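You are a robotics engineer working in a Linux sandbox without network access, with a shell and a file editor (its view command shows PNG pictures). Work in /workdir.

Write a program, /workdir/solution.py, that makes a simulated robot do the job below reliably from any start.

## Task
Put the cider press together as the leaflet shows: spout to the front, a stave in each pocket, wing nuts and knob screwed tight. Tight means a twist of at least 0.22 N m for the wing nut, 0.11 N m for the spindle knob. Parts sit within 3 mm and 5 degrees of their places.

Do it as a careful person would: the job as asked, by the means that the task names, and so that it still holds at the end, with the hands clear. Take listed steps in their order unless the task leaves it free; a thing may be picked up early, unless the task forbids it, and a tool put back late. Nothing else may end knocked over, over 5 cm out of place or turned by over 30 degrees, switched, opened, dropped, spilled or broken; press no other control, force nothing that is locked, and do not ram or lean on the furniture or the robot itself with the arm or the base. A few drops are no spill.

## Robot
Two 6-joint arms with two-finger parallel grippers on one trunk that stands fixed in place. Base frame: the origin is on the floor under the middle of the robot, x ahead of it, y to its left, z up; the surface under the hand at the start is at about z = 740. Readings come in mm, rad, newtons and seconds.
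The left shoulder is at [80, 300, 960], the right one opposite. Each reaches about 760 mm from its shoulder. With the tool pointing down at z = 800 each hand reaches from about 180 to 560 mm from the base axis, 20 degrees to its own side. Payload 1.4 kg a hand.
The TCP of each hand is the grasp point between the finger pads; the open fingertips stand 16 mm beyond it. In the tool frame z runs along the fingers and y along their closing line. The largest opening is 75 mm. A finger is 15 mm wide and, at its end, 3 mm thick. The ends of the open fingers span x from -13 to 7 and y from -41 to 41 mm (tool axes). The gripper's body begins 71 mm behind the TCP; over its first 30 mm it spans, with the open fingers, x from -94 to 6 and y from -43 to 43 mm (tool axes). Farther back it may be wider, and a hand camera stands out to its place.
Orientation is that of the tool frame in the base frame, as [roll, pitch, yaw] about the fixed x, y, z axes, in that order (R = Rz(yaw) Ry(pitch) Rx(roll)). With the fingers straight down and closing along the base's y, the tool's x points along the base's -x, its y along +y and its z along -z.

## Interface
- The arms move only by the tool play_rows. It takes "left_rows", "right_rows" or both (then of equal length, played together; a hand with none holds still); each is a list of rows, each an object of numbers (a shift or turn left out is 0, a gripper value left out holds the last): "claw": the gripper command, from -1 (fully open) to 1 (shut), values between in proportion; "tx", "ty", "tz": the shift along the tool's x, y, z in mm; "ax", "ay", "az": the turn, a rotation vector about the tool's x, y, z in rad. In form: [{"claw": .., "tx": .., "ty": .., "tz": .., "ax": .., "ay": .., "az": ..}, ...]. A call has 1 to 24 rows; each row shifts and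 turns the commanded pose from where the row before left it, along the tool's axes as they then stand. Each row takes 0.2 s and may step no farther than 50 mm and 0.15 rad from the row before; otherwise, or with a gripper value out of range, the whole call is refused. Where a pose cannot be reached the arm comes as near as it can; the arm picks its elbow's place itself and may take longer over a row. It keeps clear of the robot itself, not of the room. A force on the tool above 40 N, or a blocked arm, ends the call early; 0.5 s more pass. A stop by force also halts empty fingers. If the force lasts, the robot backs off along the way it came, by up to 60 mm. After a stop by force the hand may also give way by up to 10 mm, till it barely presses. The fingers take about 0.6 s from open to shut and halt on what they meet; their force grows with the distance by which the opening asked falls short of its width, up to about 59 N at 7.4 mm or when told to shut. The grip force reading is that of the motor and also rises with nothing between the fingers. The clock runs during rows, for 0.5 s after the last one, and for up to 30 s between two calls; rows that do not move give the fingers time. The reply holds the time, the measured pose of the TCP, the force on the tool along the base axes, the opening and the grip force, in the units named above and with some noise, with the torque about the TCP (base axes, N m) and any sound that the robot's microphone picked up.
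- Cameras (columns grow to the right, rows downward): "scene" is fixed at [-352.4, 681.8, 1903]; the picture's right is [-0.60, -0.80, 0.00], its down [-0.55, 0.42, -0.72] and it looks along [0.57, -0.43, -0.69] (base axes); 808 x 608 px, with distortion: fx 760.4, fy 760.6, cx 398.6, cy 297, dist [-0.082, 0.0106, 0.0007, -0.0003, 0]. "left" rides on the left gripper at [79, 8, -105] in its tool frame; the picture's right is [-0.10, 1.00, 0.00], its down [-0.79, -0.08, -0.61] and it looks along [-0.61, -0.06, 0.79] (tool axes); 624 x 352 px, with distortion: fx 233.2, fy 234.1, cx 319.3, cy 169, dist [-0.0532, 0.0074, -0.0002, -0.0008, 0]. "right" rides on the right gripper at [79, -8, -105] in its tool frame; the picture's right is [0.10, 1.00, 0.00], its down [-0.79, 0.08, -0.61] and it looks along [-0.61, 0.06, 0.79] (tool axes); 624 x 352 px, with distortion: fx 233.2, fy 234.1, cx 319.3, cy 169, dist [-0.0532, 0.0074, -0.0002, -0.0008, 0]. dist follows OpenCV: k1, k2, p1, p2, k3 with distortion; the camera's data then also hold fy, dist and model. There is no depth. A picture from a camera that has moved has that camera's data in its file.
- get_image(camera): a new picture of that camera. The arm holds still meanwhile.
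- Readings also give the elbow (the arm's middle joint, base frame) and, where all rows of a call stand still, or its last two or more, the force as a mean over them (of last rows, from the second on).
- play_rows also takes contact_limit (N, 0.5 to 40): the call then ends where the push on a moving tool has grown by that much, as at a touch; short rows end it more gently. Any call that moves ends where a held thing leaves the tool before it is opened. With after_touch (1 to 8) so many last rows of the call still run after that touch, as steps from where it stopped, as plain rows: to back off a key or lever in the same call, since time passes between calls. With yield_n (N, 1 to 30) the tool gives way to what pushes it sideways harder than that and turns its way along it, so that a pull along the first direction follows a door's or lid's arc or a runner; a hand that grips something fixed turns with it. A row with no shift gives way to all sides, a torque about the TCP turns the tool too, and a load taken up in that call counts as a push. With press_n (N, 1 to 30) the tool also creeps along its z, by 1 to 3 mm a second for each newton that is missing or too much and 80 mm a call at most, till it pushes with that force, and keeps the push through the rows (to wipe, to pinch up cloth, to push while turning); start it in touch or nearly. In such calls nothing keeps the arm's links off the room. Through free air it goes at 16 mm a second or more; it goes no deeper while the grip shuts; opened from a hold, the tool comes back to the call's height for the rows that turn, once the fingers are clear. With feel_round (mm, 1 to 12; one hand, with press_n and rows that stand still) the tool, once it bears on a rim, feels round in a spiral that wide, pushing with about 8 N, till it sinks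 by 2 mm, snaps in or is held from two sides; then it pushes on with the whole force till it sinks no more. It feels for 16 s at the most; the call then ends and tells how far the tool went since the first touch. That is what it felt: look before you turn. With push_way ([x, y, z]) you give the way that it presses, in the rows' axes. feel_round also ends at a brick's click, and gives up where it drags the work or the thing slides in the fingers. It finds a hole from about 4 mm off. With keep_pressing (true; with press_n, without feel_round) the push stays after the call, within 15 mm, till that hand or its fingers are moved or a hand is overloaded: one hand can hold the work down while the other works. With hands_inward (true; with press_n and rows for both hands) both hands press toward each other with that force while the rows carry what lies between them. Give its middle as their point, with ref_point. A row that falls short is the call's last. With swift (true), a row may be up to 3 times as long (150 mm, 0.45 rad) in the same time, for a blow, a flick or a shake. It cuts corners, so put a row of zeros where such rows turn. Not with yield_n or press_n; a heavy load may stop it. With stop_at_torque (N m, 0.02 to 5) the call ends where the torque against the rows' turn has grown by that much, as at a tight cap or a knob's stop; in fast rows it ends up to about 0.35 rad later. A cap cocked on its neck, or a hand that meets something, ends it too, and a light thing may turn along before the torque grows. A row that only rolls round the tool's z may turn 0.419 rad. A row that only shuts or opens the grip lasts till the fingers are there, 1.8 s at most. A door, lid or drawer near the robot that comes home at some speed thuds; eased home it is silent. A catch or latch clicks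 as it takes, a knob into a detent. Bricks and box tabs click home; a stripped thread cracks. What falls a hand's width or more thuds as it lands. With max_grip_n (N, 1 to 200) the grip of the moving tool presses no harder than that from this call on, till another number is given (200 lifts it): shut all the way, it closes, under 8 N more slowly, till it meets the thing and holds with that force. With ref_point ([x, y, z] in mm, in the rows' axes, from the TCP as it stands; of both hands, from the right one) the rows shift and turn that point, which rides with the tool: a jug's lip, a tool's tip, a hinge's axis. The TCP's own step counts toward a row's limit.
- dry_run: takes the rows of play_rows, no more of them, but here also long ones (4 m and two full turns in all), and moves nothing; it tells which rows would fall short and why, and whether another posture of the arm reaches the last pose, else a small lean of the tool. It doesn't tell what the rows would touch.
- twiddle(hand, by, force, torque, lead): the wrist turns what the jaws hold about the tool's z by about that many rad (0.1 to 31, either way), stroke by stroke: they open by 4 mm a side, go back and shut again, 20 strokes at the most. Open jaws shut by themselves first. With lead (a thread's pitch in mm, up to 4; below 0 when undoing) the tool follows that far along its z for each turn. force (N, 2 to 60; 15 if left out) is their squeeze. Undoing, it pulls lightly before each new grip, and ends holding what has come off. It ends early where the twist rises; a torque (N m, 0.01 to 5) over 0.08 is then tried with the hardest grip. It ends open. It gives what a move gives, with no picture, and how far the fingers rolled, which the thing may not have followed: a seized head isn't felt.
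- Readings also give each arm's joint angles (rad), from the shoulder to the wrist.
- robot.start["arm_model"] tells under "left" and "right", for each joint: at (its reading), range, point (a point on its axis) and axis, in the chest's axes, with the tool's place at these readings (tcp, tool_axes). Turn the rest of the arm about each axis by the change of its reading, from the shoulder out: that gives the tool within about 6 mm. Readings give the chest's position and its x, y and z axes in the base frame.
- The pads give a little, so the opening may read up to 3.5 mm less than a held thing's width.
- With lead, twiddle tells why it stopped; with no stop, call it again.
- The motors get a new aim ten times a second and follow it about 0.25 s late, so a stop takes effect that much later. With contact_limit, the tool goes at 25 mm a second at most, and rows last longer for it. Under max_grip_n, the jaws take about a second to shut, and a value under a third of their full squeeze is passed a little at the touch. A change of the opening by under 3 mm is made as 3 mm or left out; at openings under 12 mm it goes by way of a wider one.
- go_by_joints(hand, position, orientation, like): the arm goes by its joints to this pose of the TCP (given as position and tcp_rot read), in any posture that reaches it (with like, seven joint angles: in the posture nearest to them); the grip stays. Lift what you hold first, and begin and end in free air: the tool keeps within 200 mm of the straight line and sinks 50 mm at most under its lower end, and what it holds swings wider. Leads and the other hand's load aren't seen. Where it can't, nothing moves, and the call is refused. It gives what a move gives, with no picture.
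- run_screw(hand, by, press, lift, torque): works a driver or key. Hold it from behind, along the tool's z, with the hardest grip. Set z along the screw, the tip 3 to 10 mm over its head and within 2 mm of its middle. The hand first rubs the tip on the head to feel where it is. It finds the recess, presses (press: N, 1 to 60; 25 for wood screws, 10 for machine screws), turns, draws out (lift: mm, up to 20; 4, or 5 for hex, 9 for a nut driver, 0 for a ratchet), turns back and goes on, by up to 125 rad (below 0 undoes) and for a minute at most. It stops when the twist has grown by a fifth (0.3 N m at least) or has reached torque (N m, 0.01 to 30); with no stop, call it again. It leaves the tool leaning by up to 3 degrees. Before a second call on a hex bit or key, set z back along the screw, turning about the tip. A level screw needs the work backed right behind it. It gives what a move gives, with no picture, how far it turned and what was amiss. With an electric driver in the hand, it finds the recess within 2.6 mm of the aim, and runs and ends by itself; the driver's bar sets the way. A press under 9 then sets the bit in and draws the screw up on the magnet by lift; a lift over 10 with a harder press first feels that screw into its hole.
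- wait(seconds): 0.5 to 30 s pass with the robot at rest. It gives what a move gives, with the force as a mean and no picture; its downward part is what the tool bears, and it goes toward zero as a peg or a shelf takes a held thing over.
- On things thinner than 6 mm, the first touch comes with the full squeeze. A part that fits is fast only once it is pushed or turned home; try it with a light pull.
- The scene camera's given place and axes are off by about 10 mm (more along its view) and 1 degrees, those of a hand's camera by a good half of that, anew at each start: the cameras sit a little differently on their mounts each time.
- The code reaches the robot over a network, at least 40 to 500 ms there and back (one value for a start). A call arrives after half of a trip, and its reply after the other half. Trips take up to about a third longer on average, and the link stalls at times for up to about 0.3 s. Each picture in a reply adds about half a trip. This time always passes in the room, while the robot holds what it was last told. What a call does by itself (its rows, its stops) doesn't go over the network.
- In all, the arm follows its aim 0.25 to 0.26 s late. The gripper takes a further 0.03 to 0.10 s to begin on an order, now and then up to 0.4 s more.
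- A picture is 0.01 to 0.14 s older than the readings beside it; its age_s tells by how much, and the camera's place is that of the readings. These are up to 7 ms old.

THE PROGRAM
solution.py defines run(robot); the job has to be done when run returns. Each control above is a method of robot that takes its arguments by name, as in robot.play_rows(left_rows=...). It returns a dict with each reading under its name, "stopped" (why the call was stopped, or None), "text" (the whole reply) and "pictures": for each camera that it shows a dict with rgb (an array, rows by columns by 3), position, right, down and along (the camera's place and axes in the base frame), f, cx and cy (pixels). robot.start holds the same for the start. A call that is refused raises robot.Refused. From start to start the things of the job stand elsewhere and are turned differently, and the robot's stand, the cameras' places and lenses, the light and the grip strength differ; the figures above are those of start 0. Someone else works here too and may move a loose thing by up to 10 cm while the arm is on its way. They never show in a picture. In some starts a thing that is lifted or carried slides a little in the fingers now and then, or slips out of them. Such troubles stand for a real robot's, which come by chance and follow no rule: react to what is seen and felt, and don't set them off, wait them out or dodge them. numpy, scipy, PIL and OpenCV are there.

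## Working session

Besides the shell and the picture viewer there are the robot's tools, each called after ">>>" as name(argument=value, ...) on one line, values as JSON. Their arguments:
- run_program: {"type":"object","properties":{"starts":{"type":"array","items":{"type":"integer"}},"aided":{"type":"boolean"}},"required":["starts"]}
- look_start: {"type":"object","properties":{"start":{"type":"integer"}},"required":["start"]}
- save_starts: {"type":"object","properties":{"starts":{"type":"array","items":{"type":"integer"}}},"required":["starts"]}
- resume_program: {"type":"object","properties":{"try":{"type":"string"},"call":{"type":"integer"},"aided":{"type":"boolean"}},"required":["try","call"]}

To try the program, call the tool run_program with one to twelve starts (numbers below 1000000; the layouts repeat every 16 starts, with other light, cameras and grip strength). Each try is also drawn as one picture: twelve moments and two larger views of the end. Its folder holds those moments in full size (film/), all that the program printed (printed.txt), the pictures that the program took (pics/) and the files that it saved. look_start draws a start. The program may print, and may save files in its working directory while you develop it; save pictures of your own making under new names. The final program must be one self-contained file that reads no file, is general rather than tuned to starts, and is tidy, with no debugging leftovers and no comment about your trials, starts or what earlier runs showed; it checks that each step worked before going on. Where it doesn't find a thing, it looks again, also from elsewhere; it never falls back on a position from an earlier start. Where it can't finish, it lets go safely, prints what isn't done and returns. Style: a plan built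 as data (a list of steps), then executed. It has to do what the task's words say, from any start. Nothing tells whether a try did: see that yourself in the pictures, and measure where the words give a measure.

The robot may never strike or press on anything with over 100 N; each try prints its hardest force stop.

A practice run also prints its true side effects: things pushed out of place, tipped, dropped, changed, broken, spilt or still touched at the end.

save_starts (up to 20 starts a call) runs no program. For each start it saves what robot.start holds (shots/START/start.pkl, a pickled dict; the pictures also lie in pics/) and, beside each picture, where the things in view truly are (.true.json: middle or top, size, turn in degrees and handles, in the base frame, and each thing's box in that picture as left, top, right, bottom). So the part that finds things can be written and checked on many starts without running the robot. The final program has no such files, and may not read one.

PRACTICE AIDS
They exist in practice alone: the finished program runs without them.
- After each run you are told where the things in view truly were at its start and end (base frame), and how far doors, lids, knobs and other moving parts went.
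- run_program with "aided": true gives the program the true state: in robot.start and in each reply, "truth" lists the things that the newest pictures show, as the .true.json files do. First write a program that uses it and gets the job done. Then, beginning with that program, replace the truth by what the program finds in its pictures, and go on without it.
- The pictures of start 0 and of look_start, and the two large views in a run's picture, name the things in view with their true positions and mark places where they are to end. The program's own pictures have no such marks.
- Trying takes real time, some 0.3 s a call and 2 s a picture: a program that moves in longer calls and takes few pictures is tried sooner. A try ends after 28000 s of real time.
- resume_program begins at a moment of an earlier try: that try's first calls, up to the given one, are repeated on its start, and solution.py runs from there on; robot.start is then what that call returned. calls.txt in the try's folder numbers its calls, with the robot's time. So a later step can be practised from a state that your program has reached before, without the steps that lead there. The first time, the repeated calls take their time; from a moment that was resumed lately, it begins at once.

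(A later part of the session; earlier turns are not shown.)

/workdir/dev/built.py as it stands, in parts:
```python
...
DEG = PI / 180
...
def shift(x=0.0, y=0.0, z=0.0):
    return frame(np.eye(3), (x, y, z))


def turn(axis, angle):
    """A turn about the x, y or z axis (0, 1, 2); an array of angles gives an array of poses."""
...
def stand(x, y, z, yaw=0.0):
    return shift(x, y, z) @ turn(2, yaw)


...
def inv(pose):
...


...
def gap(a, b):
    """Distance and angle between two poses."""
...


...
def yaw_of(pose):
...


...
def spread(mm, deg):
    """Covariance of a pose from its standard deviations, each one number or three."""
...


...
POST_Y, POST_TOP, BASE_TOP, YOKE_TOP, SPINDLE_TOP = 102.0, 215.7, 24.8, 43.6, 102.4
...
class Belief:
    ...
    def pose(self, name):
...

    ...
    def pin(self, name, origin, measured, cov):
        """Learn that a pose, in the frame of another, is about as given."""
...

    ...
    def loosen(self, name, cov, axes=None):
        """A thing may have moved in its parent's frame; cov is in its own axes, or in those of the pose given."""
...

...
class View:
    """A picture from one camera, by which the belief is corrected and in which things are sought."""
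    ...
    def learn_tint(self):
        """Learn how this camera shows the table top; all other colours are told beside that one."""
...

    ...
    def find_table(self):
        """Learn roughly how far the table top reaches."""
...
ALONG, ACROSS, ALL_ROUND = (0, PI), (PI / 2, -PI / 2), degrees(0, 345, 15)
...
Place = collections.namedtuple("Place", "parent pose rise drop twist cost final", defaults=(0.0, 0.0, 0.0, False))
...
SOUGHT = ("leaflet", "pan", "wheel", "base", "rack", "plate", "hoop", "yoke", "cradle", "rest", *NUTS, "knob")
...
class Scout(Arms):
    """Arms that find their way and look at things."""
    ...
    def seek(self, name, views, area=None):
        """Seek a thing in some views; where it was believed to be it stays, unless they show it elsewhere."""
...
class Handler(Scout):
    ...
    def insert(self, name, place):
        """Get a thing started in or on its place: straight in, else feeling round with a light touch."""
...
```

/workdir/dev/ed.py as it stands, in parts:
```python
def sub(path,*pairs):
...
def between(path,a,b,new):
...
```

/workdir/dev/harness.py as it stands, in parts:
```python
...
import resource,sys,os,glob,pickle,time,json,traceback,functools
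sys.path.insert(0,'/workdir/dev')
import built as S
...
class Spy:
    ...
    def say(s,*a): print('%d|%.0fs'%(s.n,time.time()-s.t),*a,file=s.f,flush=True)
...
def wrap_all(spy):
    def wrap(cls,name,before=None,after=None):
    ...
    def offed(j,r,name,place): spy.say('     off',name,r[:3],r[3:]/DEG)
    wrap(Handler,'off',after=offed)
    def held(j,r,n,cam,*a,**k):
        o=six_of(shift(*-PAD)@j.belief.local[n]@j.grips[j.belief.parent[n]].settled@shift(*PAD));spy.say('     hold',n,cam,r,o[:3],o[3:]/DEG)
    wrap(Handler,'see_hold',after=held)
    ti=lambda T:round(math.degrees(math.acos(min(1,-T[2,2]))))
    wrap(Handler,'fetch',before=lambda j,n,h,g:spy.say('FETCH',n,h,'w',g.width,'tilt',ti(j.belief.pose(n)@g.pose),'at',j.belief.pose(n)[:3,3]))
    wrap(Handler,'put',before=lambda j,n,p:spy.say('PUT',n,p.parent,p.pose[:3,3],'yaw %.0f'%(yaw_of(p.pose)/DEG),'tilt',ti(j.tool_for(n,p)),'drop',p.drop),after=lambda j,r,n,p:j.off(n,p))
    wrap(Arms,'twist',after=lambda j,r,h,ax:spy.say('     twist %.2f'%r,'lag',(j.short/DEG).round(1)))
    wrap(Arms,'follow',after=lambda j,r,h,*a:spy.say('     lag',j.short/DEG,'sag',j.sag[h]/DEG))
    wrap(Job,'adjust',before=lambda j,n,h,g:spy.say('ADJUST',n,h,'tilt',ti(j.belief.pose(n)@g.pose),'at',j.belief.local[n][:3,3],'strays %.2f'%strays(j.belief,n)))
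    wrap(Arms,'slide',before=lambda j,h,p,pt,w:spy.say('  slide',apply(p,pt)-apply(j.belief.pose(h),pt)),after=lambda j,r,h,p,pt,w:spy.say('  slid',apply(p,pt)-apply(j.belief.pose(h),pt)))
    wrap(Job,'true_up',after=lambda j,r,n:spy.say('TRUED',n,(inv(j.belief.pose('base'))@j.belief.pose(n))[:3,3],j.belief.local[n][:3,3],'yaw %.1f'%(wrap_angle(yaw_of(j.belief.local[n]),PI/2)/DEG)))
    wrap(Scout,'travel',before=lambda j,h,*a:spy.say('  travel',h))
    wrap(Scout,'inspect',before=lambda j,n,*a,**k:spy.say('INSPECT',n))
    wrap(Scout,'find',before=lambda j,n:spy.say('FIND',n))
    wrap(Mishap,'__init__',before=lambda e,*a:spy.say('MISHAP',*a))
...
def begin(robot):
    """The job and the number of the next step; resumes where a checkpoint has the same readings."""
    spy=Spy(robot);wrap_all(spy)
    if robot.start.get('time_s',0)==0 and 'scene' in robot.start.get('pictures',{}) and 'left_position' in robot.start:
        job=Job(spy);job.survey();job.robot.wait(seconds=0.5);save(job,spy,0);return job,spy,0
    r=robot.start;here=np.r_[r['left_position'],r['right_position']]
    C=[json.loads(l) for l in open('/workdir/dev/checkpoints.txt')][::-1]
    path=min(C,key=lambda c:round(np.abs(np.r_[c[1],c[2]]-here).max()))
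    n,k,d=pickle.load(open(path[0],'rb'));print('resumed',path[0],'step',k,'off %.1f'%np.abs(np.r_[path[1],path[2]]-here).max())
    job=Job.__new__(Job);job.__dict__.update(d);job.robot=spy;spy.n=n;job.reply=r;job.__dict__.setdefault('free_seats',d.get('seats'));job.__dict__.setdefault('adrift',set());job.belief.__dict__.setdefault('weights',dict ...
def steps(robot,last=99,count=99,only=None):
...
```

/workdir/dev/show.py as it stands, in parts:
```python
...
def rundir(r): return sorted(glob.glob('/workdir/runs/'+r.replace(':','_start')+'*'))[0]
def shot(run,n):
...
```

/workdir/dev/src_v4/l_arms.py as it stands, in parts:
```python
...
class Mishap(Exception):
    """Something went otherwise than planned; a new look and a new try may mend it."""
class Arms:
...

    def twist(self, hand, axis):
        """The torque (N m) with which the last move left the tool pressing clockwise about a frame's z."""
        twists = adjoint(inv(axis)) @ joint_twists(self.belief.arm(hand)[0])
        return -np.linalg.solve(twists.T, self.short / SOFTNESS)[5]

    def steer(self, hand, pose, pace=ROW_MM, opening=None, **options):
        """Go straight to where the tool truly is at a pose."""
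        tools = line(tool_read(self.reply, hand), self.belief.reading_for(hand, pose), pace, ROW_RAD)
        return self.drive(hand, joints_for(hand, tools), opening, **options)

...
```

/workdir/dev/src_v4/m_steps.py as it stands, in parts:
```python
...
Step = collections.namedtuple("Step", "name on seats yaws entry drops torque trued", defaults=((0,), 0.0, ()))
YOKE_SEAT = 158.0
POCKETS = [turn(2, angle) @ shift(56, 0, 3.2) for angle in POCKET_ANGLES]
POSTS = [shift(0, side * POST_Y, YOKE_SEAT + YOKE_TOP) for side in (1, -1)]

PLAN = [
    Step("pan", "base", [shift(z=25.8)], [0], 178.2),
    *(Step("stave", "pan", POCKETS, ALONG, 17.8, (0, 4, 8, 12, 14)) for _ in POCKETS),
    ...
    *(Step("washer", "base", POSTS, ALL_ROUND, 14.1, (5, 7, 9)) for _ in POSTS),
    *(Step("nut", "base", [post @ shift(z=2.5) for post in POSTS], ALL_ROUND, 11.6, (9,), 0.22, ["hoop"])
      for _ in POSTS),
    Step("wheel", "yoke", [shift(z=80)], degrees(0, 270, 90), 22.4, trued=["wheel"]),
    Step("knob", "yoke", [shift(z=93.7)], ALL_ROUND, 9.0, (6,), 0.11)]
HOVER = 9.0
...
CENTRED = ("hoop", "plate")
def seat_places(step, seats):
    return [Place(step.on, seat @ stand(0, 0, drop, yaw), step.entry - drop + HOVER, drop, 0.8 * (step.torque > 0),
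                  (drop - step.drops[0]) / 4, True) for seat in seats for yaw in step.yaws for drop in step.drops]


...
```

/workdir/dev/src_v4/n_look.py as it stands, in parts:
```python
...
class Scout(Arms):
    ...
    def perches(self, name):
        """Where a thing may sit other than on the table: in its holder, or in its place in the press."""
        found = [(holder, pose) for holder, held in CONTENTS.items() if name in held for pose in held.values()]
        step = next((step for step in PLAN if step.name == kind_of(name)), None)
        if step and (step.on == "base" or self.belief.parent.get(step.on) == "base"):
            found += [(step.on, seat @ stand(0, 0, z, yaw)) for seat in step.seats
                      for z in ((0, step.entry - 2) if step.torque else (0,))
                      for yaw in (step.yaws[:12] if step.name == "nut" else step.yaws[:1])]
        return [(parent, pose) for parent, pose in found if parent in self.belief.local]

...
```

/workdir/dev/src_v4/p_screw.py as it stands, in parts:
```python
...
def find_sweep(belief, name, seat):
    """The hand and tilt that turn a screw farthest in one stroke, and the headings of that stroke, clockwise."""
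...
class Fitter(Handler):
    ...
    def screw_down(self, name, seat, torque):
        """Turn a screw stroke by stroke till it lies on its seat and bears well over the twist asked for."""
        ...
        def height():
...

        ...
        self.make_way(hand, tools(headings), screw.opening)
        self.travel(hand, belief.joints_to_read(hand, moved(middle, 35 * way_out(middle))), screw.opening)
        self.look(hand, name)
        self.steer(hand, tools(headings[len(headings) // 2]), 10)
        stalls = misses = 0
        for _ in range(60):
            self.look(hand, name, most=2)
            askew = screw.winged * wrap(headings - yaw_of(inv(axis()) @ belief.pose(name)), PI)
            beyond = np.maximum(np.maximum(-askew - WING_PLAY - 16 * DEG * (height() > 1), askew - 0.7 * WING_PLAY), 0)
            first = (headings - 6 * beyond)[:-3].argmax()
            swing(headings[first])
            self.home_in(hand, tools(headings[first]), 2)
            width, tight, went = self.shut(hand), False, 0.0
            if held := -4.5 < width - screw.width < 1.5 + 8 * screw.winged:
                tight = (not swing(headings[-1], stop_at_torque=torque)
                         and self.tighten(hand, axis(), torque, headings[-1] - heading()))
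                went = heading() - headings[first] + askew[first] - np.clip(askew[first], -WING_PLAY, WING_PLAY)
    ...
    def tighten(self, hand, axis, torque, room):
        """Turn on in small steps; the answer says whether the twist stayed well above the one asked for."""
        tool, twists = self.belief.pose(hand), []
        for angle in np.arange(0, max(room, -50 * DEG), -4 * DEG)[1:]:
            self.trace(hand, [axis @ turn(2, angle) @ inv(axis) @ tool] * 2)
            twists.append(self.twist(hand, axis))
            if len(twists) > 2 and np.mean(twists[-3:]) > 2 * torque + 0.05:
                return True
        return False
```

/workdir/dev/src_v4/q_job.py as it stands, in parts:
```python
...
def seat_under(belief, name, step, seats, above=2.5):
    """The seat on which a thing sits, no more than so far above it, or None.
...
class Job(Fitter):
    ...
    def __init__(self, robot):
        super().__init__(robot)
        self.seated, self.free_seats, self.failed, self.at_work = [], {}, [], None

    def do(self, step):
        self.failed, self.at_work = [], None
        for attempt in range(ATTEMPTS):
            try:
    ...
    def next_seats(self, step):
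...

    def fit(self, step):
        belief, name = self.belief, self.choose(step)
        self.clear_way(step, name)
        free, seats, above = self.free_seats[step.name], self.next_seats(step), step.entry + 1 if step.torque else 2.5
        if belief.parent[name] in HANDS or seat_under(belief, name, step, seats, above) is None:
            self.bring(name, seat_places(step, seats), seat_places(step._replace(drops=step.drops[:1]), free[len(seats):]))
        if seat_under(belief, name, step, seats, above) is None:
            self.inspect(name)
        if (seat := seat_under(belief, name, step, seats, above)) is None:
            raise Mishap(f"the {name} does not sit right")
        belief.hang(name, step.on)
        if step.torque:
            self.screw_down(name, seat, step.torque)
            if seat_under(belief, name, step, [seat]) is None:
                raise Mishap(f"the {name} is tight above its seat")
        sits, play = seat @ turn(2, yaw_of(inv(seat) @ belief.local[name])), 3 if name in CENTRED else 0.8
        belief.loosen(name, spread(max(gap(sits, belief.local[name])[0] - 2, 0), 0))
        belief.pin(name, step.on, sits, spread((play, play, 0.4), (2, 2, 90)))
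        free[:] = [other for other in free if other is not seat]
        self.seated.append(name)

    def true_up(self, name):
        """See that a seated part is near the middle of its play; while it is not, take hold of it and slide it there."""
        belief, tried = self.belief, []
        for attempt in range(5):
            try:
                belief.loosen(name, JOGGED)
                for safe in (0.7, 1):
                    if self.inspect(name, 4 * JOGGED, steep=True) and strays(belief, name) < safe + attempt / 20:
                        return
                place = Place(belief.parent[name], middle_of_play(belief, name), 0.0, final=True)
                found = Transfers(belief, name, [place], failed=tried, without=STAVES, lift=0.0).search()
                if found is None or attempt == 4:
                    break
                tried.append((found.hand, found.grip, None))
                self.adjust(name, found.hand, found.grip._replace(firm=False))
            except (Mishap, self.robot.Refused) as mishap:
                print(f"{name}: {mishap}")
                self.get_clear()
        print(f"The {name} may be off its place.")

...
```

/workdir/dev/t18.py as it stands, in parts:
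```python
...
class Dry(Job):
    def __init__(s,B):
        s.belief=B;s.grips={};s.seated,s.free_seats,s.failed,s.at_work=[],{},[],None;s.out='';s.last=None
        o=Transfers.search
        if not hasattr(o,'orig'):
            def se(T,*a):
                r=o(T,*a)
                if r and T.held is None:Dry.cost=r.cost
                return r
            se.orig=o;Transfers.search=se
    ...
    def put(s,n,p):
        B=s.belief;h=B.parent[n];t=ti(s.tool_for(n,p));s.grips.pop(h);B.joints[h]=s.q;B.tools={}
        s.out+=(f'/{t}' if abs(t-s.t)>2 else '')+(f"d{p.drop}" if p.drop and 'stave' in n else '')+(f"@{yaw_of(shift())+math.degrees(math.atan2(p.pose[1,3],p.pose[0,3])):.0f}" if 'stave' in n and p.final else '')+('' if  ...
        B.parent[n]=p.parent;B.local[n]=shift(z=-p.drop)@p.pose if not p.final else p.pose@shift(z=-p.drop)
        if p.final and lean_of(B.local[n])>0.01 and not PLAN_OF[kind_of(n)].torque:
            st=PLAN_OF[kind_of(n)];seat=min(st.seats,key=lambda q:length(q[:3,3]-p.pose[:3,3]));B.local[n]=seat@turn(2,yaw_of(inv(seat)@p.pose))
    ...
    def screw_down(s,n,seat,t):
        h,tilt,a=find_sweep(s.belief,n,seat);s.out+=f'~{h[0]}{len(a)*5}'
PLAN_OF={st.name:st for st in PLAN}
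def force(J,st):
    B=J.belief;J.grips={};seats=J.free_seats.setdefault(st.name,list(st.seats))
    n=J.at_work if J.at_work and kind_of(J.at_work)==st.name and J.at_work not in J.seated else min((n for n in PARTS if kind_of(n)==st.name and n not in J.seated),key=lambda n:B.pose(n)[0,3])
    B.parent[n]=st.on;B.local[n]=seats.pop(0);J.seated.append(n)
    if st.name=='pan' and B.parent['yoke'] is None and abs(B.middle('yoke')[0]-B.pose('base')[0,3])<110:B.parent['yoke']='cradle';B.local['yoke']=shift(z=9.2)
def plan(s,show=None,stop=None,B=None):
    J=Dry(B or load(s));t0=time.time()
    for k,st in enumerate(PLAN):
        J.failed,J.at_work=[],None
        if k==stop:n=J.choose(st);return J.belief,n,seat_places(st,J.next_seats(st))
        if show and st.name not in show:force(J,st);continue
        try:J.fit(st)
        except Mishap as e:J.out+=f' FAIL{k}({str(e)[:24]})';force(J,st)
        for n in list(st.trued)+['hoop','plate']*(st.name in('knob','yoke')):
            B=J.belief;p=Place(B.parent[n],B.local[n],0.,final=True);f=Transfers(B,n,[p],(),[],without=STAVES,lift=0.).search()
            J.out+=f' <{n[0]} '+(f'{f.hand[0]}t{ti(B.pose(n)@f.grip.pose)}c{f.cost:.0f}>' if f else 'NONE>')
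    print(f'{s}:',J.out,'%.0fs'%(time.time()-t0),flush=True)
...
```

```bash
cd /workdir; python - <<'E'
import sys;sys.path.insert(0,'/workdir/dev')
from ed import *
# plan
sub('src/m_steps.py','''POSTS = [shift(0, side * POST_Y, YOKE_SEAT + YOKE_TOP) for side in (1, -1)]
''','''POSTS = [shift(0, side * POST_Y, YOKE_SEAT + YOKE_TOP) for side in (1, -1)]
ON_WASHERS = [post @ shift(z=2.5) for post in POSTS]
THREADED = ("nut", "knob")
''','''    *(Step("nut", "base", [post @ shift(z=2.5) for post in POSTS], ALL_ROUND, 11.6, (9,), 0.22, ["hoop"])
      for _ in POSTS),
''','''    # Both nuts are started before either is tightened, so that a jolt cannot throw a washer off its post.
    *(Step("nut", "base", ON_WASHERS, ALL_ROUND, 11.6, (9,), torque, ["hoop"] if torque else ())
      for torque in (0, 0.22) for _ in POSTS),
''','''    return [Place(step.on, seat @ stand(0, 0, drop, yaw), step.entry - drop + HOVER, drop, 0.8 * (step.torque > 0),
                  (drop - step.drops[0]) / 4, True) for seat in seats for yaw in step.yaws for drop in step.drops]''',
'''    twist = 0.8 * (step.name in THREADED)
    return [Place(step.on, seat @ stand(0, 0, drop, yaw), step.entry - drop + HOVER, drop, twist,
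                  (drop - step.drops[0]) / 4, True) for seat in seats for yaw in step.yaws for drop in step.drops]''')
sub('src/n_look.py','if step.torque else (0,))','if step.name in THREADED else (0,))')
sub('src/q_job.py','''        self.seated, self.free_seats, self.failed, self.at_work = [], {}, [], None

    def do(self, step):
        self.failed, self.at_work = [], None
''','''        self.seated, self.free_seats, self.started, self.failed, self.at_work = [], {}, [], [], None

    def do(self, step):
        self.failed, self.at_work = [], None
        if step.torque and self.started:
            name, seat = self.started.pop()
            self.seated.remove(name)
            self.free_seats[step.name].append(seat)
''','''        free, seats, above = self.free_seats[step.name], self.next_seats(step), step.entry + 1 if step.torque else 2.5
''','''        free, seats = self.free_seats[step.name], self.next_seats(step)
        above = step.entry + 1 if step.name in THREADED else 2.5
''','''        if step.torque:
            self.screw_down(name, seat, step.torque)
            if seat_under(belief, name, step, [seat]) is None:
                raise Mishap(f"the {name} is tight above its seat")
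        sits, play = seat @ turn(2, yaw_of(inv(seat) @ belief.local[name])), 3 if name in CENTRED else 0.8
        belief.loosen(name, spread(max(gap(sits, belief.local[name])[0] - 2, 0), 0))
        belief.pin(name, step.on, sits, spread((play, play, 0.4), (2, 2, 90)))
''','''        if step.torque:
            self.at_work = name
            self.screw_down(name, seat, step.torque)
            if seat_under(belief, name, step, [seat]) is None:
                raise Mishap(f"the {name} is tight above its seat")
        if step.name in THREADED and not step.torque:
            self.started.append((name, seat))
        else:
            sits, play = seat @ turn(2, yaw_of(inv(seat) @ belief.local[name])), 3 if name in CENTRED else 0.8
            belief.loosen(name, spread(max(gap(sits, belief.local[name])[0] - 2, 0), 0))
            belief.pin(name, step.on, sits, spread((play, play, 0.4), (2, 2, 90)))
''','found.grip._replace(firm=False))','found.grip._replace(firm=False, opening=found.grip.opening + 4))')
between('src/l_arms.py','    def twist(self','    def steer(self','')
sub('src/p_screw.py','''            twists.append(self.twist(hand, axis))
            if len(twists) > 2 and np.mean(twists[-3:]) > 2 * torque + 0.05:''','''            twists.append(self.reply[hand + "_ft_torque"][2])
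            if len(twists) > 1 and np.mean(twists[-2:]) > 2 * torque + 0.05:''',
'WING_PLAY - 16 * DEG * (height() > 1), askew','WING_PLAY - 10 * DEG * (height() > 2.5), askew')
sub('dev/harness.py',"""    wrap(Arms,'twist',after=lambda j,r,h,ax:spy.say('     twist %.2f'%r,'lag',(j.short/DEG).round(1)))
""","""    wrap(Fitter,'tighten',after=lambda j,r,*a:spy.say('     TIGHT',r))
""","job.__dict__.setdefault('adrift',set())","job.__dict__.setdefault('adrift',set());job.__dict__.setdefault('started',[])")
sub('dev/t18.py',"s.seated,s.free_seats,s.failed,s.at_work=[],{},[],None;","s.seated,s.free_seats,s.failed,s.at_work=[],{},[],None;s.started=[];",
"        J.failed,J.at_work=[],None\n","""        J.failed,J.at_work=[],None
        if st.torque and J.started:
            n,seat=J.started.pop();J.seated.remove(n);J.free_seats[st.name].append(seat)
""","h,tilt,a=find_sweep(s.belief,n,seat);","h,tilt,a=find_sweep(s.belief,n,seat);s.belief.local[n]=seat@turn(2,yaw_of(inv(seat)@s.belief.local[n]));",
"    B.parent[n]=st.on;B.local[n]=seats.pop(0);J.seated.append(n)\n","    B.parent[n]=st.on;B.local[n]=seats.pop(0);J.seated.append(n)\n    if st.name=='nut' and not st.torque:J.started.append((n,B.local[n]))\n",
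"B.local[n]=shift(z=-p.drop)@p.pose if not p.final else p.pose@shift(z=-p.drop)","B.local[n]=shift(z=-p.drop)@p.pose if not p.final else p.pose@shift(z=-p.drop*(not p.twist))")
E
python dev/build.py; cat src/h_sight.py
```

```text
# ---------------------------------------------------------------- seeing and finding things

FLAT = spread((12, 12, 0.15), (0.1, 0.1, 12))
# How things may lie: their pose over the spot they rest on, the period of their yaw, and the doubt about the pose.
RESTS = {kind: [(np.eye(4), period * DEG, FLAT)] for kind, period in dict(
    base=0, pan=360, wheel=90, hoop=0, plate=0, knob=0, nut=180, rack=360, rest=180, cradle=180, stave=180,
    washer=0).items()}
RESTS["leaflet"] = [(np.eye(4), 0, spread((12, 12, 2), (0.5, 1, 12)))]
RESTS["nut"].append((shift(0, 5, 9.4) @ turn(0, PI / 2), 2 * PI, spread((12, 2, 12), (30, 12, 30))))
RESTS["stave"].append((shift(-50, 0, 4.6) @ turn(1, PI / 2), PI, spread((0.5, 12, 12), (12, 0.5, 0.5))))
RESTS["yoke"] = [(shift(z=4), PI, spread((12, 12, 6), (8, 3, 12))),
                 (shift(-31, 0, 24) @ turn(1, PI / 2), 2 * PI, spread((10, 12, 12), (12, 6, 6)))]
# The heights above the table at which a fallen thing may lie, on or against another, and what they add to the doubt.
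FLOORS = ((0, spread(0, 0)), (10, spread(12, 14)), (25, spread(2, 1)))
# A pose for a sought thing: how much speaks for it, the doubt about it, and what the thing is then on.
Guess = collections.namedtuple("Guess", "merit pose doubt parent")
SURE, BEYOND_DOUBT, PAR, COLOUR, SHAKY = 3.0, 200.0, 0.5, 0.5, spread(1.5, 0.5)
PERCHED, CREPT = spread(1.2, (2, 2, 4)), spread(1.2, 0.8)
# These stand about square to the robot.
SQUARE_YAWS = {"base": degrees(-10, 10, 10), "leaflet": degrees(-24, 24, 6)}


@functools.lru_cache(None)
def sought_shape(kind, held):
    """A thing as it is sought: with what it holds, and the leaflet with the bare table at its foot."""
    pieces = list(SHAPES[kind].pieces)
    for name in held:
        pieces += [(apply(CONTENTS[kind][name], points), faces, stuff) for points, faces, stuff in shape_of(name).pieces]
    if kind == "leaflet":
        pieces.append(block((-45, -2), (-205, 205), (-1, 0), "table"))
    return Shape(pieces, SHAPES[kind].marks)


class View:
    """A picture from one camera, by which the belief is corrected and in which things are sought."""

    def __init__(self, belief, camera, data):
        self.belief, self.camera, self.picture, self.fits = belief, camera + " camera", Picture(data), {}
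        self.picture.table_tint, self.joints = belief.table_tints.get(self.camera), dict(belief.joints)
        self.robot = [item for name, item in belief.shapes(self.camera).items() if name not in belief.things()]

    @property
    def eye(self):
        """The camera's pose, by all that is known now, even if its arm has moved on."""
        belief, hand = self.belief, self.belief.parent[self.camera]
        if hand is None or belief.joints[hand] is self.joints[hand]:
            return belief.pose(self.camera)
        return belief.links_at(hand, self.joints[hand])[-1] @ belief.local[self.camera]

    def others(self, *names):
        back = inv(self.eye)
        return self.robot + [(shape_of(name), back @ self.belief.pose(name))
                             for name in self.belief.things() if name not in names]

    def fit_mount(self, hand):
        """Learn where the camera sits from its own wide open gripper."""
        pose, slopes, cov = self.belief.relation(hand, self.camera)
        fit = best_fit(self.picture, gripper_wire(hand), pose, cov, tries=8000, keep=6)
        if fit.support > 0.6:
            self.belief.accept(fit, slopes, cov)
        return fit.support > 0.6

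    def match(self, name, least=0.45, reach=None, slack=None, odds=5.0):
        """Fit one thing near where it is believed to be, and learn from the fit if it holds.

        Slack is the covariance of a shift that the thing may or may not have had.  It is taken on if it improves
        the score by the odds.
        """
        pose, slopes, cov = self.belief.relation(name, self.camera)

        def fitted(doubt):
            given = self.picture, shape_of(name), pose, doubt, self.others(name)
            fit = Fit(*given, reach=reach) if reach else best_fit(*given)
            fit.good = fit.seen >= 8 and fit.support > least + 1.5 / fit.seen and fit.surprise < 30
            return fit

        fit = fitted(cov)
        if slack is None and fit.surprise >= 30 and fit.support > least + 0.1:
            slack, odds = CREPT, 0.0
        if slack is not None:
            loose = fitted(cov + slack)
            better = loose.good and loose.score(least) > fit.score(least) + odds
            if better and not self.belief.clashes(name, self.eye @ loose.pose):
                self.belief.loosen(name, slack)
                fit, cov = loose, cov + slack
        if fit.good:
            self.belief.accept(fit, slopes, cov)
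        self.fits[name] = fit
        return fit.good

    def size_of(self, name):
        """How large a thing stands in the picture, in pixels."""
        points = apply(inv(self.eye) @ self.belief.pose(name), shape_of(name).cloud())
        pixels = self.picture.project(points)
        pixels = pixels[self.picture.shows(pixels) & (points[:, 2] > 20)]
        return length(np.ptp(pixels, axis=0)) if len(pixels) else 0.0

    def correct(self, wanted=(), skip=(), most=4):
        """Match the largest of the things in view, and then the wanted ones."""
        sizes = {name: self.size_of(name) for name in self.belief.things()
                 if name not in (*wanted, *skip, "leaflet")}
        for name in sorted(sizes, key=sizes.get, reverse=True)[:most + 3]:
            if most and sizes[name] > 25:
                most -= self.match(name)
        for name in wanted:
            self.match(name)

    def ground(self, area, height, step):
        """A level grid over an area: its points, their pixels, and which of them the picture shows."""
        grid = np.stack(np.meshgrid(*(np.arange(*span, step) for span in area), [height], indexing="ij"), -1)[:, :, 0]
        points = apply(inv(self.eye), grid)
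        pixels = self.picture.project(points)
        return grid, pixels, self.picture.shows(pixels) & (points[..., 2] > 20)

    def hidden(self):
        return cv2.dilate((paint(self.picture, self.robot) >= 0).astype(np.uint8), np.ones((5, 5))) > 0

    def table_pixels(self):
        """The rows and columns of a grid over the inner part of the table top."""
        _, pixels, shown = self.ground(self.belief.table * 0.8 + self.belief.table.mean(1)[:, None] * 0.2, TABLE, 4)
        return tuple(pixels[shown].astype(int).T[::-1])

    def learn_tint(self):
        """Learn how this camera shows the table top; all other colours are told beside that one."""
        seen = self.picture.tints[self.table_pixels()][~self.hidden[self.table_pixels()]]
        usual = np.abs(seen - np.median(seen, 0))[:, :2].max(1) < 0.06
        self.picture.table_tint = self.belief.table_tints[self.camera] = np.median(seen[usual], 0)

    def tint(self):
        """Each pixel's tints beside those of the table top around it."""
        tint = self.picture.tints - self.picture.table_tint
        bare = np.zeros(tint.shape[:2], np.float32)
        bare[self.table_pixels()] = 1
        small, local = tint[::6, ::6], 0
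        bare = (cv2.dilate(bare, np.ones((9, 9))) * ~self.hidden)[::6, ::6]
        for width in (16, 8):
            weight = (bare * np.exp(-0.5 * (((small - local) / np.float32((0.025, 0.03, 0.25))) ** 2).sum(2)))[..., None]
            local = (cv2.GaussianBlur(small * weight, (0, 0), width) + 0.01 * local) / (
                cv2.GaussianBlur(weight, (0, 0), width)[..., None] + 0.01)
        return tint - cv2.resize(local, self.picture.size)

    def chances(self):
        return stuff_chances(self.tint)

    def find_table(self):
        """Learn roughly how far the table top reaches."""
        grid, pixels, shown = self.ground(((100, 1300), (-1000, 1100)), TABLE, 10)
        top = cv2.morphologyEx(((sample(self.chances[0], pixels) > 0.5) & shown).astype(np.uint8), cv2.MORPH_OPEN,
                               np.ones((4, 4)))
        labels = cv2.connectedComponents(top)[1]
        inner = np.unique(labels[(np.abs(grid[..., :2] - (550, 50)) < (200, 550)).all(2)])
        points = grid[np.isin(labels, inner[inner > 0])]
        self.belief.table = np.percentile(points[:, :2], (0.3, 99.7), axis=0).T

    def over_table(self):
        """Which pixels have the table top behind them and no piece of the robot in front."""
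        camera, (width, height) = self.eye, self.picture.size
        rays = self.picture.rays(np.mgrid[1.5:height:4, 1.5:width:4][::-1].transpose(1, 2, 0)) @ camera[:3, :3].T
        spots = camera[:2, 3] + rays[:, :2] * ((TABLE - camera[2, 3]) / np.minimum(rays[:, 2], -1e-3))[:, None]
        inside = (np.abs(spots - self.belief.table.mean(1)) < np.ptp(self.belief.table, axis=1) / 2).all(1)
        inside = cv2.resize(inside.reshape(len(np.arange(1.5, height, 4)), -1).astype(np.uint8), (width, height))
        return (inside > 0) & ~self.hidden

    def evidence(self, shape, others):
        """For each stuff of a shape, how much each pixel speaks for it beside the others; and which pixels lie open."""
        known, speaks = cv2.dilate(paint(self.picture, others[len(self.robot):]), np.ones((3, 3))), {}
        explained = np.take_along_axis(self.chances, np.maximum(known, 0)[None], 0)[0]
        for stuff in set(map(STUFFS.index, shape.stuffs)):
            own = self.chances[stuff]
            worth = np.where(known >= 0, np.maximum(own - explained, 0), 1.5 * own - 0.5 * self.chances[0] - 0.5)
            speaks[stuff] = (worth * self.over_table).astype(np.float32)
        return speaks, (known < 0) & self.over_table

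    def slide(self, shape, pose, evidence, reach):
        """The best level shift of a pose by colour, within reach: its worth, the pose, and the open pixels on it."""
        speaks, free = evidence
        camera = self.eye
        seen = inv(camera) @ pose
        middle = apply(seen, shape.middle)
        margin = math.ceil(reach * self.picture.focal[0] / max(middle[2], 50))
        pixels = self.picture.project(apply(seen, shape.points))
        low = np.clip(pixels.min(0), -margin, self.picture.size).astype(int)
        size = np.clip(pixels.max(0) + 2, 0, self.picture.size + margin).astype(int) - low
        if size.min() < 2:
            return -np.inf, pose, 0, 0
        canvas = paint(self.picture, [(shape, seen)], low, size)
        cut = np.float32([[1, 0, margin - low[0]], [0, 1, margin - low[1]]])
        worth = np.zeros((2 * margin + 1,) * 2)
        for stuff in speaks:
            window = cv2.warpAffine(speaks[stuff], cut, size + 2 * margin, flags=cv2.INTER_NEAREST)
            worth += cv2.matchTemplate(window, (canvas == stuff).astype(np.float32), cv2.TM_CCORR)
        best = np.array(np.unravel_index(worth.argmax(), worth.shape)[::-1])
        cut[:, 2] -= best
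        open_ = cv2.warpAffine(free.astype(np.uint8), cut, size, flags=cv2.INTER_NEAREST)[canvas >= 0].sum()
        ray = camera[:3, :3] @ self.picture.rays(self.picture.project(middle) + best - margin)[0]
        was = apply(pose, shape.middle)
        now = camera[:3, 3] + ray * (was[2] - camera[2, 3]) / min(ray[2], -0.05)
        return worth.max(), shift(*(now - was)) @ pose, open_, (canvas >= 0).sum()

    def spots(self, shape, evidence, area, height, most):
        """Where in an area the most of a shape's colours lie."""
        step = shape.radius / 8
        grid, pixels, shown = self.ground(area, height, step)
        main = STUFFS.index(shape.stuffs[0])
        mass = cv2.GaussianBlur(np.maximum(sample(evidence[0][main], pixels), 0) * shown, (0, 0), 3.5)
        out = []
        while len(out) < most and mass.max() > 0.03:
            out.append(grid.reshape(-1, 3)[mass.argmax()])
            mass[np.linalg.norm(grid - out[-1], axis=2) < shape.radius] = 0
        return out

    def guesses(self, kind, shape, evidence, area, floor):
        """Poses on a floor at which the colours speak for a shape, each with the doubt about it."""
        spots = self.spots(shape, evidence, area, floor + shape.middle[2] / 2, 4)
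        for rest, period, doubt in RESTS[kind]:
            rough, tried = [], []
            for spot, yaw in itertools.product(spots, SQUARE_YAWS.get(kind, np.arange(0, period + 0.01, 0.21))):
                pose = stand(0, 0, floor, yaw) @ rest
                pose[:2, 3] += spot[:2] - apply(pose, shape.middle)[:2]
                rough.append(self.slide(shape, pose, evidence, 0.7 * shape.radius + 5)[:2])
            for worth, pose in sorted(rough, key=lambda item: -item[0]):
                if len(tried) < 5 and worth > 0 and all(np.greater(gap(pose, p), (10, 0.3)).any() for p in tried):
                    tried.append(pose)
                    yield self.slide(shape, pose, evidence, 0.2 * shape.radius)[1], doubt


class Search:
    """The search for a thing in some views: each gives guesses by its colours, and all together weigh them."""

    def __init__(self, belief, name):
        self.belief, self.name, self.kind = belief, name, kind_of(name)
        self.held = tuple(child for child in CONTENTS.get(name, ()) if belief.parent.get(child, name) == name)
        self.shape, self.views, self.guesses = sought_shape(self.kind, self.held), [], []

    def add(self, view):
        """Weigh the guesses in one more view."""
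        others = view.others(self.name, *self.held)
        self.views.insert(0, (view, view.evidence(self.shape, others), others))
        self.guesses = [self.weigh(guess, self.views[:1]) for guess in self.guesses]

    def scan(self, view, area=None, floors=FLOORS[:1]):
        """Take in the guesses that one of the views gives within an area."""
        views, area = sorted(self.views, key=lambda item: item[0] is not view), self.belief.table if area is None else area
        for height, give in floors:
            for pose, doubt in view.guesses(self.kind, self.shape, views[0][1], area, TABLE + height):
                if not any(self.alike(pose, other.pose) for other in self.guesses if other.merit > SURE):
                    guess = self.weigh(Guess(0.0, pose, (doubt + give) / 4, None), views)
                    if guess.merit > -SURE and not self.floats(guess.pose):
                        self.guesses.append(guess)

    def propose(self, parent, local, doubt):
        self.guesses.append(self.weigh(Guess(0.0, self.belief.pose(parent) @ local, doubt, parent), self.views))

    def alike(self, pose, other):
        shape = shape_of(self.name)
        return shape.distances(apply(inv(other) @ pose, shape.cloud())).max() < 5

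    def floats(self, pose):
        """Whether a thing at a pose would lie in the table, or above it with nothing under it."""
        shape = shape_of(self.name)
        height = apply(pose, shape.points)[:, 2].min() - TABLE
        room = Room(self.belief, "left", [self.name, *self.held], False)
        return height < -8 or height > 6 and room.distances(apply(pose, shape.cloud())).min() > 6

    def weigh(self, guess, views):
        """A guess, refined view by view and with the merit that their edges and colours add."""
        merit, pose, doubt, parent = guess
        for view, evidence, others in views:
            if merit < -SURE:
                break
            eye = view.eye
            fit = best_fit(view.picture, self.shape, inv(eye) @ pose, doubt + SHAKY, others, 1000, 2)
            if fit.seen >= 6:
                worth, _, open_, whole = view.slide(self.shape, eye @ fit.pose, evidence, 0)
                merit += fit.score(PAR - COLOUR * (worth - 0.3 * open_) / max(open_, 0.45 * whole, 1))
                if fit.support > 0.4:
                    gain = doubt @ np.linalg.inv(doubt + SHAKY + spread(0.02, 0.01))
                    left = np.linalg.inv(np.linalg.inv(doubt + SHAKY + spread(0.02, 0.01)) + FIT_TRUST * fit.info)
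                    pose, doubt = pose @ step_of(gain @ fit.offset), doubt - gain @ (doubt - left @ gain.T)
        return Guess(merit, pose, doubt, parent)

    def best(self):
        """The guess with the most merit, if that is enough."""
        guesses = sorted((guess for guess in self.guesses if guess.merit > SURE), key=lambda guess: -guess.merit)
        return next((guess for guess in guesses if not self.belief.clashes(self.name, guess.pose)), None)

    def settle(self):
        """The belief takes over the best guess; the answer says whether there is one."""
        belief, name, guess = self.belief, self.name, self.best()
        if guess is None:
            return False
        self.guesses = [other for other in self.guesses if not self.alike(other.pose, guess.pose)]
        belief.add(name, guess.parent, inv(belief.pose(guess.parent)) @ guess.pose, 4 * guess.doubt)
        if guess.parent is None:
            belief.loosen(name, spread((200, 200, 0) if len(self.views) == 1 else (2, 2, 0), 0), shift(*guess.pose[:3, 3]))
        for child in self.held:
            belief.add(child, name, CONTENTS[name][child], spread((0.6, 0.6, 0.3), (0.5, 0.5, 1)))
        for member in (name, *self.held):
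            self.views[0][0].match(member, 0.35, 1.2)
        return True
```

```bash
cd /workdir; cat > dev/t84.py <<'E'
import sys;sys.path.insert(0,'/workdir/dev')
from show import *
import tracemalloc,resource,glob
rss=lambda:resource.getrusage(resource.RUSAGE_SELF).ru_maxrss//1024
print('start',rss());tracemalloc.start()
def mem(t):
    c,p=tracemalloc.get_traced_memory();print(t,'now',c>>20,'peak',p>>20,'rss',rss());tracemalloc.reset_peak()
run='052:156';ns=[int(f[-8:-4]) for f in sorted(glob.glob(rundir(run)+'/v*.pkl'))][:8]
d,B=shot(run,ns[0]);S_=Scout.__new__(Scout);S_.belief=B
v=View(B,'scene',d['pic']);mem('view');v.learn_tint();mem('tint');v.find_table();mem('table')
for n in SOUGHT:
    S_.seek(n,[v]);mem(n)
for k,x in {**v.__dict__,**v.picture.__dict__}.items():
    if isinstance(x,np.ndarray) and x.size>1e4:print(k,x.shape,x.dtype,x.nbytes>>20)
E
OMP_NUM_THREADS=1 python dev/t84.py; cat src/d_vision.py src/a_hue.py
```

```text
start 85
view now 24 peak 38 rss 127
tint now 24 peak 28 rss 127
table now 46 peak 85 rss 181
leaflet now 92 peak 118 rss 216
pan now 93 peak 109 rss 217
wheel now 93 peak 106 rss 217
base now 93 peak 111 rss 220
rack now 93 peak 111 rss 220
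plate now 93 peak 105 rss 220
hoop now 94 peak 108 rss 220
yoke now 94 peak 112 rss 220
cradle now 94 peak 103 rss 220
rest now 94 peak 112 rss 222
nut 1 now 94 peak 109 rss 222
nut 2 now 94 peak 109 rss 222
knob now 94 peak 121 rss 226
hidden (608, 808) bool 0
tint (608, 808, 3) float32 5
chances (9, 608, 808) float32 16
over_table (608, 808) bool 0
rgb (608, 808, 3) float32 5
tints (608, 808, 3) float32 5
# ---------------------------------------------------------------- pictures and edge fitting


class Picture:
    """A picture with its lens, its colour gradients and its tints."""

    def __init__(self, data):
        self.rgb = np.asarray(data["rgb"], np.float32)
        self.focal = np.array([data["f"], data.get("fy", data["f"])])
        self.centre = np.array([data["cx"], data["cy"]])
        self.dist = np.array(data.get("dist", np.zeros(5)), float)
        self.size = np.array(self.rgb.shape[1::-1])
        smooth = cv2.GaussianBlur(self.rgb, (0, 0), 0.6)
        self.slopes = [cv2.Scharr(smooth, cv2.CV_32F, 1 - k, k) / 32 for k in (0, 1)]
        self.tints, self.table_tint, self.edge_maps = tints(smooth), None, {}

    def edges(self, level):
        """How strong an edge of each of eight directions runs near each pixel; each level is twice as blurred."""
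        if level not in self.edge_maps:
            if level:
                maps = [cv2.GaussianBlur(m, (0, 0), 0.6 * 2 ** level) for m in self.edges(level - 1)]
            else:
                (gx, gy), total = self.slopes, np.ones((1, 3))
                xx, xy, yy = (cv2.transform(product, total) for product in (gx * gx, gx * gy, gy * gy))
                size, slant = np.minimum(np.sqrt(xx + yy), 12), np.arctan2(2 * xy, xx - yy)
                maps = [size * (np.maximum(np.cos(slant - k * PI / 4), 0) ** 2 - 0.1) for k in range(8)]
            self.edge_maps[level] = np.array(maps)
        return self.edge_maps[level]

    def project(self, points):
        """Pixels of points in the camera's frame; those behind it land far outside."""
        flat = np.clip(points[..., :2] / np.maximum(points[..., 2:], 1e-3), -2.2, 2.2)
        x, y = flat[..., 0], flat[..., 1]
        k1, k2, p1, p2, k3 = self.dist
        r2 = x * x + y * y
        gain = 1 + r2 * (k1 + r2 * (k2 + r2 * k3))
        return np.stack([x * gain + 2 * p1 * x * y + p2 * (r2 + 2 * x * x),
                         y * gain + 2 * p2 * x * y + p1 * (r2 + 2 * y * y)], -1) * self.focal + self.centre

    def rays(self, pixels):
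        lens = np.array([[self.focal[0], 0, self.centre[0]], [0, self.focal[1], self.centre[1]], [0, 0, 1]])
        flat = cv2.undistortPoints(np.array(pixels, float).reshape(-1, 1, 2), lens, self.dist)[:, 0]
        return np.c_[flat, np.ones(len(flat))]

    def shows(self, pixels, border=3):
        return ((pixels >= border) & (pixels <= self.size - 1 - border)).all(-1)


def sample(image, pixels):
    """An image's values at pixels of any array shape; zero outside."""
    flat = pixels.reshape(-1, 2).astype(np.float32)
    grid = np.resize(flat, (len(flat) // 1024 + 1, 1024, 2))
    values = cv2.remap(image, grid, None, cv2.INTER_LINEAR)
    return values.reshape(-1, *image.shape[2:])[:len(flat)].reshape(pixels.shape[:-1] + image.shape[2:])


class Contour:
    """Points along the edges of a shape that a camera would see; pose is the shape's, in the camera's frame."""

    def __init__(self, picture, shape, pose, others=(), spacing=3.0):
        eye = inv(pose)[:3, 3]
        shown, outward = shape.outline(eye)
        ends = shape.points[shape.edges[shown]]
        seen = apply(pose, ends)
        size = np.linalg.norm(np.diff(picture.project(seen), axis=1)[:, 0], axis=1) / spacing
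        count = np.clip(np.ceil(size), 1, 150).astype(int)
        edge = np.repeat(np.arange(len(shown)), count)
        part = (np.arange(len(edge)) - np.repeat(np.cumsum(count) - count, count) + 0.5) / count[edge]
        points = ends[edge, 0] + part[:, None] * (ends[edge, 1] - ends[edge, 0])
        weight = np.minimum(size / count, 1)[edge]
        seen = apply(pose, points)
        keep = np.flatnonzero(picture.shows(picture.project(seen)) & (seen[:, 2] > 20))
        keep = keep[~shape.hides(eye, points[keep])]
        for other, other_pose in others:
            back = inv(other_pose)
            keep = keep[~other.hides(back[:3, 3], apply(back, seen[keep]))]
        self.picture, self.stuffs = picture, shape.edge_stuffs[shown[edge[keep]]]
        self.points, self.weight = points[keep], weight[keep]
        pixels = self.pixels(pose)
        along = unit(self.pixels(pose, 0.1 * unit(ends[:, 1] - ends[:, 0])[edge[keep]]) - pixels)
        self.normal = along[:, ::-1] * (1, -1)
        outward = outward[edge[keep]]
        self.rim = outward.any(1)
        self.normal[((self.pixels(pose, 0.1 * outward) - pixels) * self.normal).sum(1) < 0] *= -1

    def pixels(self, pose, offset=0.0):
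        return self.picture.project(apply(pose, self.points + offset))

    def across(self, pose):
        """Where each point falls, measured across its edge."""
        return (self.pixels(pose) * self.normal).sum(1)

    def motion(self, pose):
        """How each point's pixel moves with the shape's pose (n by 2 by 6)."""
        here = self.pixels(pose)
        by_shift = np.stack([self.pixels(pose, 0.01 * e) - here for e in np.eye(3)], 2) / 0.01
        return np.concatenate([by_shift, np.cross(self.points[:, None], by_shift)], 2)

    def slopes(self, pose):
        """The part of that motion which goes across each edge (n by 6)."""
        return (self.motion(pose) * self.normal[..., None]).sum(1)

    def strengths(self, pose, offsets):
        """How strong an edge of the right direction the picture has at each offset across each point."""
        spots = self.pixels(pose)[:, None] + offsets[:, None] * self.normal[:, None]
        along = self.normal[:, None, ::-1] * (1, -1)
        gx, gy = (sum(sample(s, spots + k * along) for k in (-1, 0, 1)) / 3 for s in self.picture.slopes)
        nx, ny = self.normal[:, 0, None, None], self.normal[:, 1, None, None]
        return np.linalg.norm(gx * nx + gy * ny, axis=2) - 0.5 * np.linalg.norm(gy * nx - gx * ny, axis=2)

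    def likeness(self, pose, offsets):
        """How well the hue just inside each offset across each point suits what the shape is made of there."""
        if self.picture.table_tint is None:
            return np.ones(offsets.shape)
        spots = self.pixels(pose)[:, None] + (offsets - 1.6 * self.rim[:, None])[..., None] * self.normal[:, None]
        hue, (own, scatter) = (sample(self.picture.tints, spots) - self.picture.table_tint)[..., :2], HUES
        own, scatter = own[self.stuffs, None], scatter[self.stuffs, None]
        part = np.clip((hue * own).sum(2) / ((own * own).sum(2) + 1e-9), 0.55, 1.3)
        return 0.2 + 0.8 * np.exp(-0.5 * ((hue - part[..., None] * own) ** 2).sum(2) / scatter ** 2)

    def candidates(self, pose, reach, most=4):
        """The clearest edges of the picture within reach of each point: their places across and their worth."""
        offsets = np.arange(-math.ceil(reach) - 0.5, math.ceil(reach) + 0.6, 0.5)
        strength = self.strengths(pose, offsets)
        before, here, after = strength[:, :-2], strength[:, 1:-1], strength[:, 2:]
        peaks = np.where((here >= before) & (here > after) & (here > 2.0), here, 0)
        rows, best = np.arange(len(peaks))[:, None], np.argsort(-peaks, 1)[:, :most]
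        fine = 0.25 * (after - before) / np.maximum(2 * here - before - after, 1e-6)
        peaks, found = peaks[rows, best], offsets[1:-1][best] + np.clip(fine[rows, best], -0.3, 0.3)
        like = self.likeness(pose, found)
        worth = np.sqrt(peaks * like ** 2 / np.maximum((peaks * like ** 2).max(1, keepdims=True), 1e-6))
        return self.across(pose)[:, None] + found, worth * np.minimum(peaks / 7, like)


class Fit:
    """A shape's pose fitted to one picture's edges, starting from a belief (pose and covariance)."""

    def __init__(self, picture, shape, prior, cov, others=(), start=None, reach=None):
        self.pose, self.prior = prior if start is None else start, prior
        self.info, self.support, self.surprise = np.zeros((6, 6)), 0.0, 0.0
        stiffness = np.linalg.inv(cov + spread(0.02, 0.01))
        for last in (False, True):
            contour = Contour(picture, shape, self.pose, others)
            self.seen = contour.weight.sum()
            if self.seen < 6:
                return
            slopes = contour.slopes(self.pose)
            doubt = np.sqrt(((slopes @ cov) * slopes).sum(1).mean())
            wide = 1.0 if last else min(max(doubt, 0.8), reach or 4.0)
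            places, worth = contour.candidates(self.pose, 2.5 * wide + 1)
            weight = contour.weight / (0.35 ** 2 * (1 + self.seen / 60))
            slopes, fatter = np.c_[slopes, -1.0 * contour.rim], 0.0
            for width in np.geomspace(wide, 0.6, 5 if last else 8):
                miss = places + fatter * contour.rim[:, None] - contour.across(self.pose)[:, None]
                like = worth * np.exp(-0.5 * (miss / width) ** 2)
                share = like / (like.sum(1, keepdims=True) + 0.15) * weight[:, None]
                info = slopes.T @ (slopes * share.sum(1)[:, None])
                pull = slopes.T @ (share * miss).sum(1)
                info[6, 6] += 1 / 0.2 ** 2
                pull[6] -= fatter / 0.2 ** 2
                total = info.copy()
                total[:6, :6] += stiffness
                pull[:6] -= stiffness @ six_of(inv(prior) @ self.pose)
                change = np.linalg.solve(total, pull)
                self.pose, fatter = self.pose @ step_of(change[:6]), fatter + change[6]
        self.info = info[:6, :6] - np.outer(info[:6, 6], info[:6, 6]) / info[6, 6]
        self.offset = six_of(inv(prior) @ self.pose)
        self.surprise = self.offset @ stiffness @ self.offset
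        self.support = (worth * np.exp(-0.5 * (miss / 0.8) ** 2)).max(1) @ contour.weight / self.seen

    def score(self, par=0.25):
        """How much speaks for the fit, if edges with so much support speak neither for nor against it."""
        return (self.support - par) * self.seen / math.sqrt(1 + self.seen / 60) - 0.25 * self.surprise


def best_fit(picture, shape, prior, cov, others=(), tries=2400, keep=4):
    """The best fit; where the belief is loose, starts are drawn from it and narrowed down from coarse to fine."""
    best = Fit(picture, shape, prior, cov, others)
    contour = Contour(picture, shape, prior, others, 5.0)
    if len(contour.points) < 4:
        return best
    values, vectors = np.linalg.eigh(cov)
    root, random = vectors * np.sqrt(np.maximum(values, 0)), np.random.default_rng(0)
    some = random.permutation(len(contour.points))[:220]
    motion, pixels, weight = contour.motion(prior)[some] @ root, contour.pixels(prior)[some], contour.weight[some]
    direction = np.rint(np.arctan2(*contour.normal[some].T[::-1]) * 8 / PI).astype(int) % 8
    values, vectors = np.linalg.eigh(np.einsum("nia,nib->ab", motion, motion) / (2 * len(some)))
    doubts = np.sqrt(np.maximum(values, 1e-6))
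    if doubts[-1] < 1.0:
        return best
    draws, width = np.zeros((1, 6)), 1.3 * doubts[-1]
    while width > 0.5:
        fresh = random.normal(size=(tries, 6)) * np.minimum(width / doubts, 1.3 if len(draws) == 1 else 0.5)
        draws = np.r_[draws, draws[np.arange(tries) % len(draws)] + fresh]
        spots = np.rint(pixels + np.tensordot(draws @ vectors.T, motion, (1, 2))).astype(int)
        columns, rows = np.clip(spots, 0, picture.size - 1).T
        level = int(np.clip(math.log2(width / 1.4), 0, 3))
        rating = weight @ (picture.edges(level)[direction[:, None], rows, columns] * picture.shows(spots).T)
        rating = rating / max(rating.max(), 1e-6) - 0.004 * (draws ** 2).sum(1)
        chosen = []
        for _ in range(min(int(6 * width) + keep, 60)):
            chosen.append(rating.argmax())
            rating[np.linalg.norm((draws - draws[chosen[-1]]) * doubts, axis=1) < max(width / 3, 1.2)] = -np.inf
        draws, width = draws[chosen], width / 2
    for draw in draws[:keep]:
        fit = Fit(picture, shape, prior, cov, others, prior @ step_of(root @ vectors @ draw), 1.5)
        best = max(best, fit, key=Fit.score)
    return best
# ---------------------------------------------------------------- colours

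# Each stuff's tints beside those of the table top: their mean, their scatter and their correlations.
COLOURS = {
    "table": ((-0.0, -0.0, 0.0), (0.01, 0.012, 0.11), (-0.06, -0.21, 0.21)),
    "paper": ((-0.023, 0.094, 0.226), (0.027, 0.027, 0.178), (-0.69, -0.52, 0.63)),
    "red": ((0.88, 0.043, -1.296), (0.224, 0.043, 0.509), (-0.18, -0.76, 0.24)),
    "green": ((-0.3, -0.121, -0.729), (0.071, 0.035, 0.166), (0.51, 0.11, 0.42)),
    "oak": ((0.245, -0.292, -0.451), (0.045, 0.064, 0.25), (-0.78, -0.52, 0.53)),
    "pine": ((0.126, -0.189, -0.335), (0.03, 0.044, 0.278), (-0.77, -0.54, 0.37)),
    "brass": ((0.162, -0.518, -0.469), (0.057, 0.217, 0.254), (-0.86, -0.66, 0.57)),
    "steel": ((-0.034, 0.083, -0.143), (0.028, 0.048, 0.246), (-0.82, -0.61, 0.78)),
    "black": ((-0.015, 0.065, -1.141), (0.026, 0.063, 0.241), (-0.7, -0.21, 0.14))}
STUFFS = tuple(COLOURS)
# Each stuff's hue and its scatter near an edge; the last entry, for mere marks, lets any hue pass.
HUES = (np.array([mean[:2] for mean, _, _ in COLOURS.values()] + [(0, 0)]),
        np.array([dict(red=0.16, brass=0.16, steel=0.35, black=0.2).get(name, 0.08) for name in STUFFS] + [np.inf]))
ALIKE = {"oak": ("pine", 0.4), "pine": ("oak", 0.4), "steel": ("paper", 0.7), "paper": ("steel", 0.7),
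         "brass": ("pine", 0.3), "black": ("steel", 0.3)}


def tints(rgb):
    """Red and blue against green, and brightness, as logarithms."""
    logs = np.log(np.asarray(rgb, np.float32) + 8)
    return np.stack([logs[..., 0] - logs[..., 1], logs[..., 2] - logs[..., 1], logs[..., 1]], -1)


def stuff_chances(tint):
    """For each stuff, how likely each pixel shows it."""
    like = {}
    for name, (mean, scatter, (a, b, c)) in COLOURS.items():
        root = np.linalg.cholesky(np.array([[1, a, b], [a, 1, c], [b, c, 1]]) * np.outer(scatter, scatter))
        white = np.linalg.inv(root)
        far = cv2.transform(cv2.transform(tint, np.c_[white, -white @ mean]) ** 2, np.ones((1, 3)))
        like[name] = (1 + far / 4) ** -3.5 / float(np.linalg.det(root))
    total = sum(like.values())
    return np.array([(like[name] + (like[ALIKE[name][0]] * ALIKE[name][1] if name in ALIKE else 0)) / total
                     for name in STUFFS])
```

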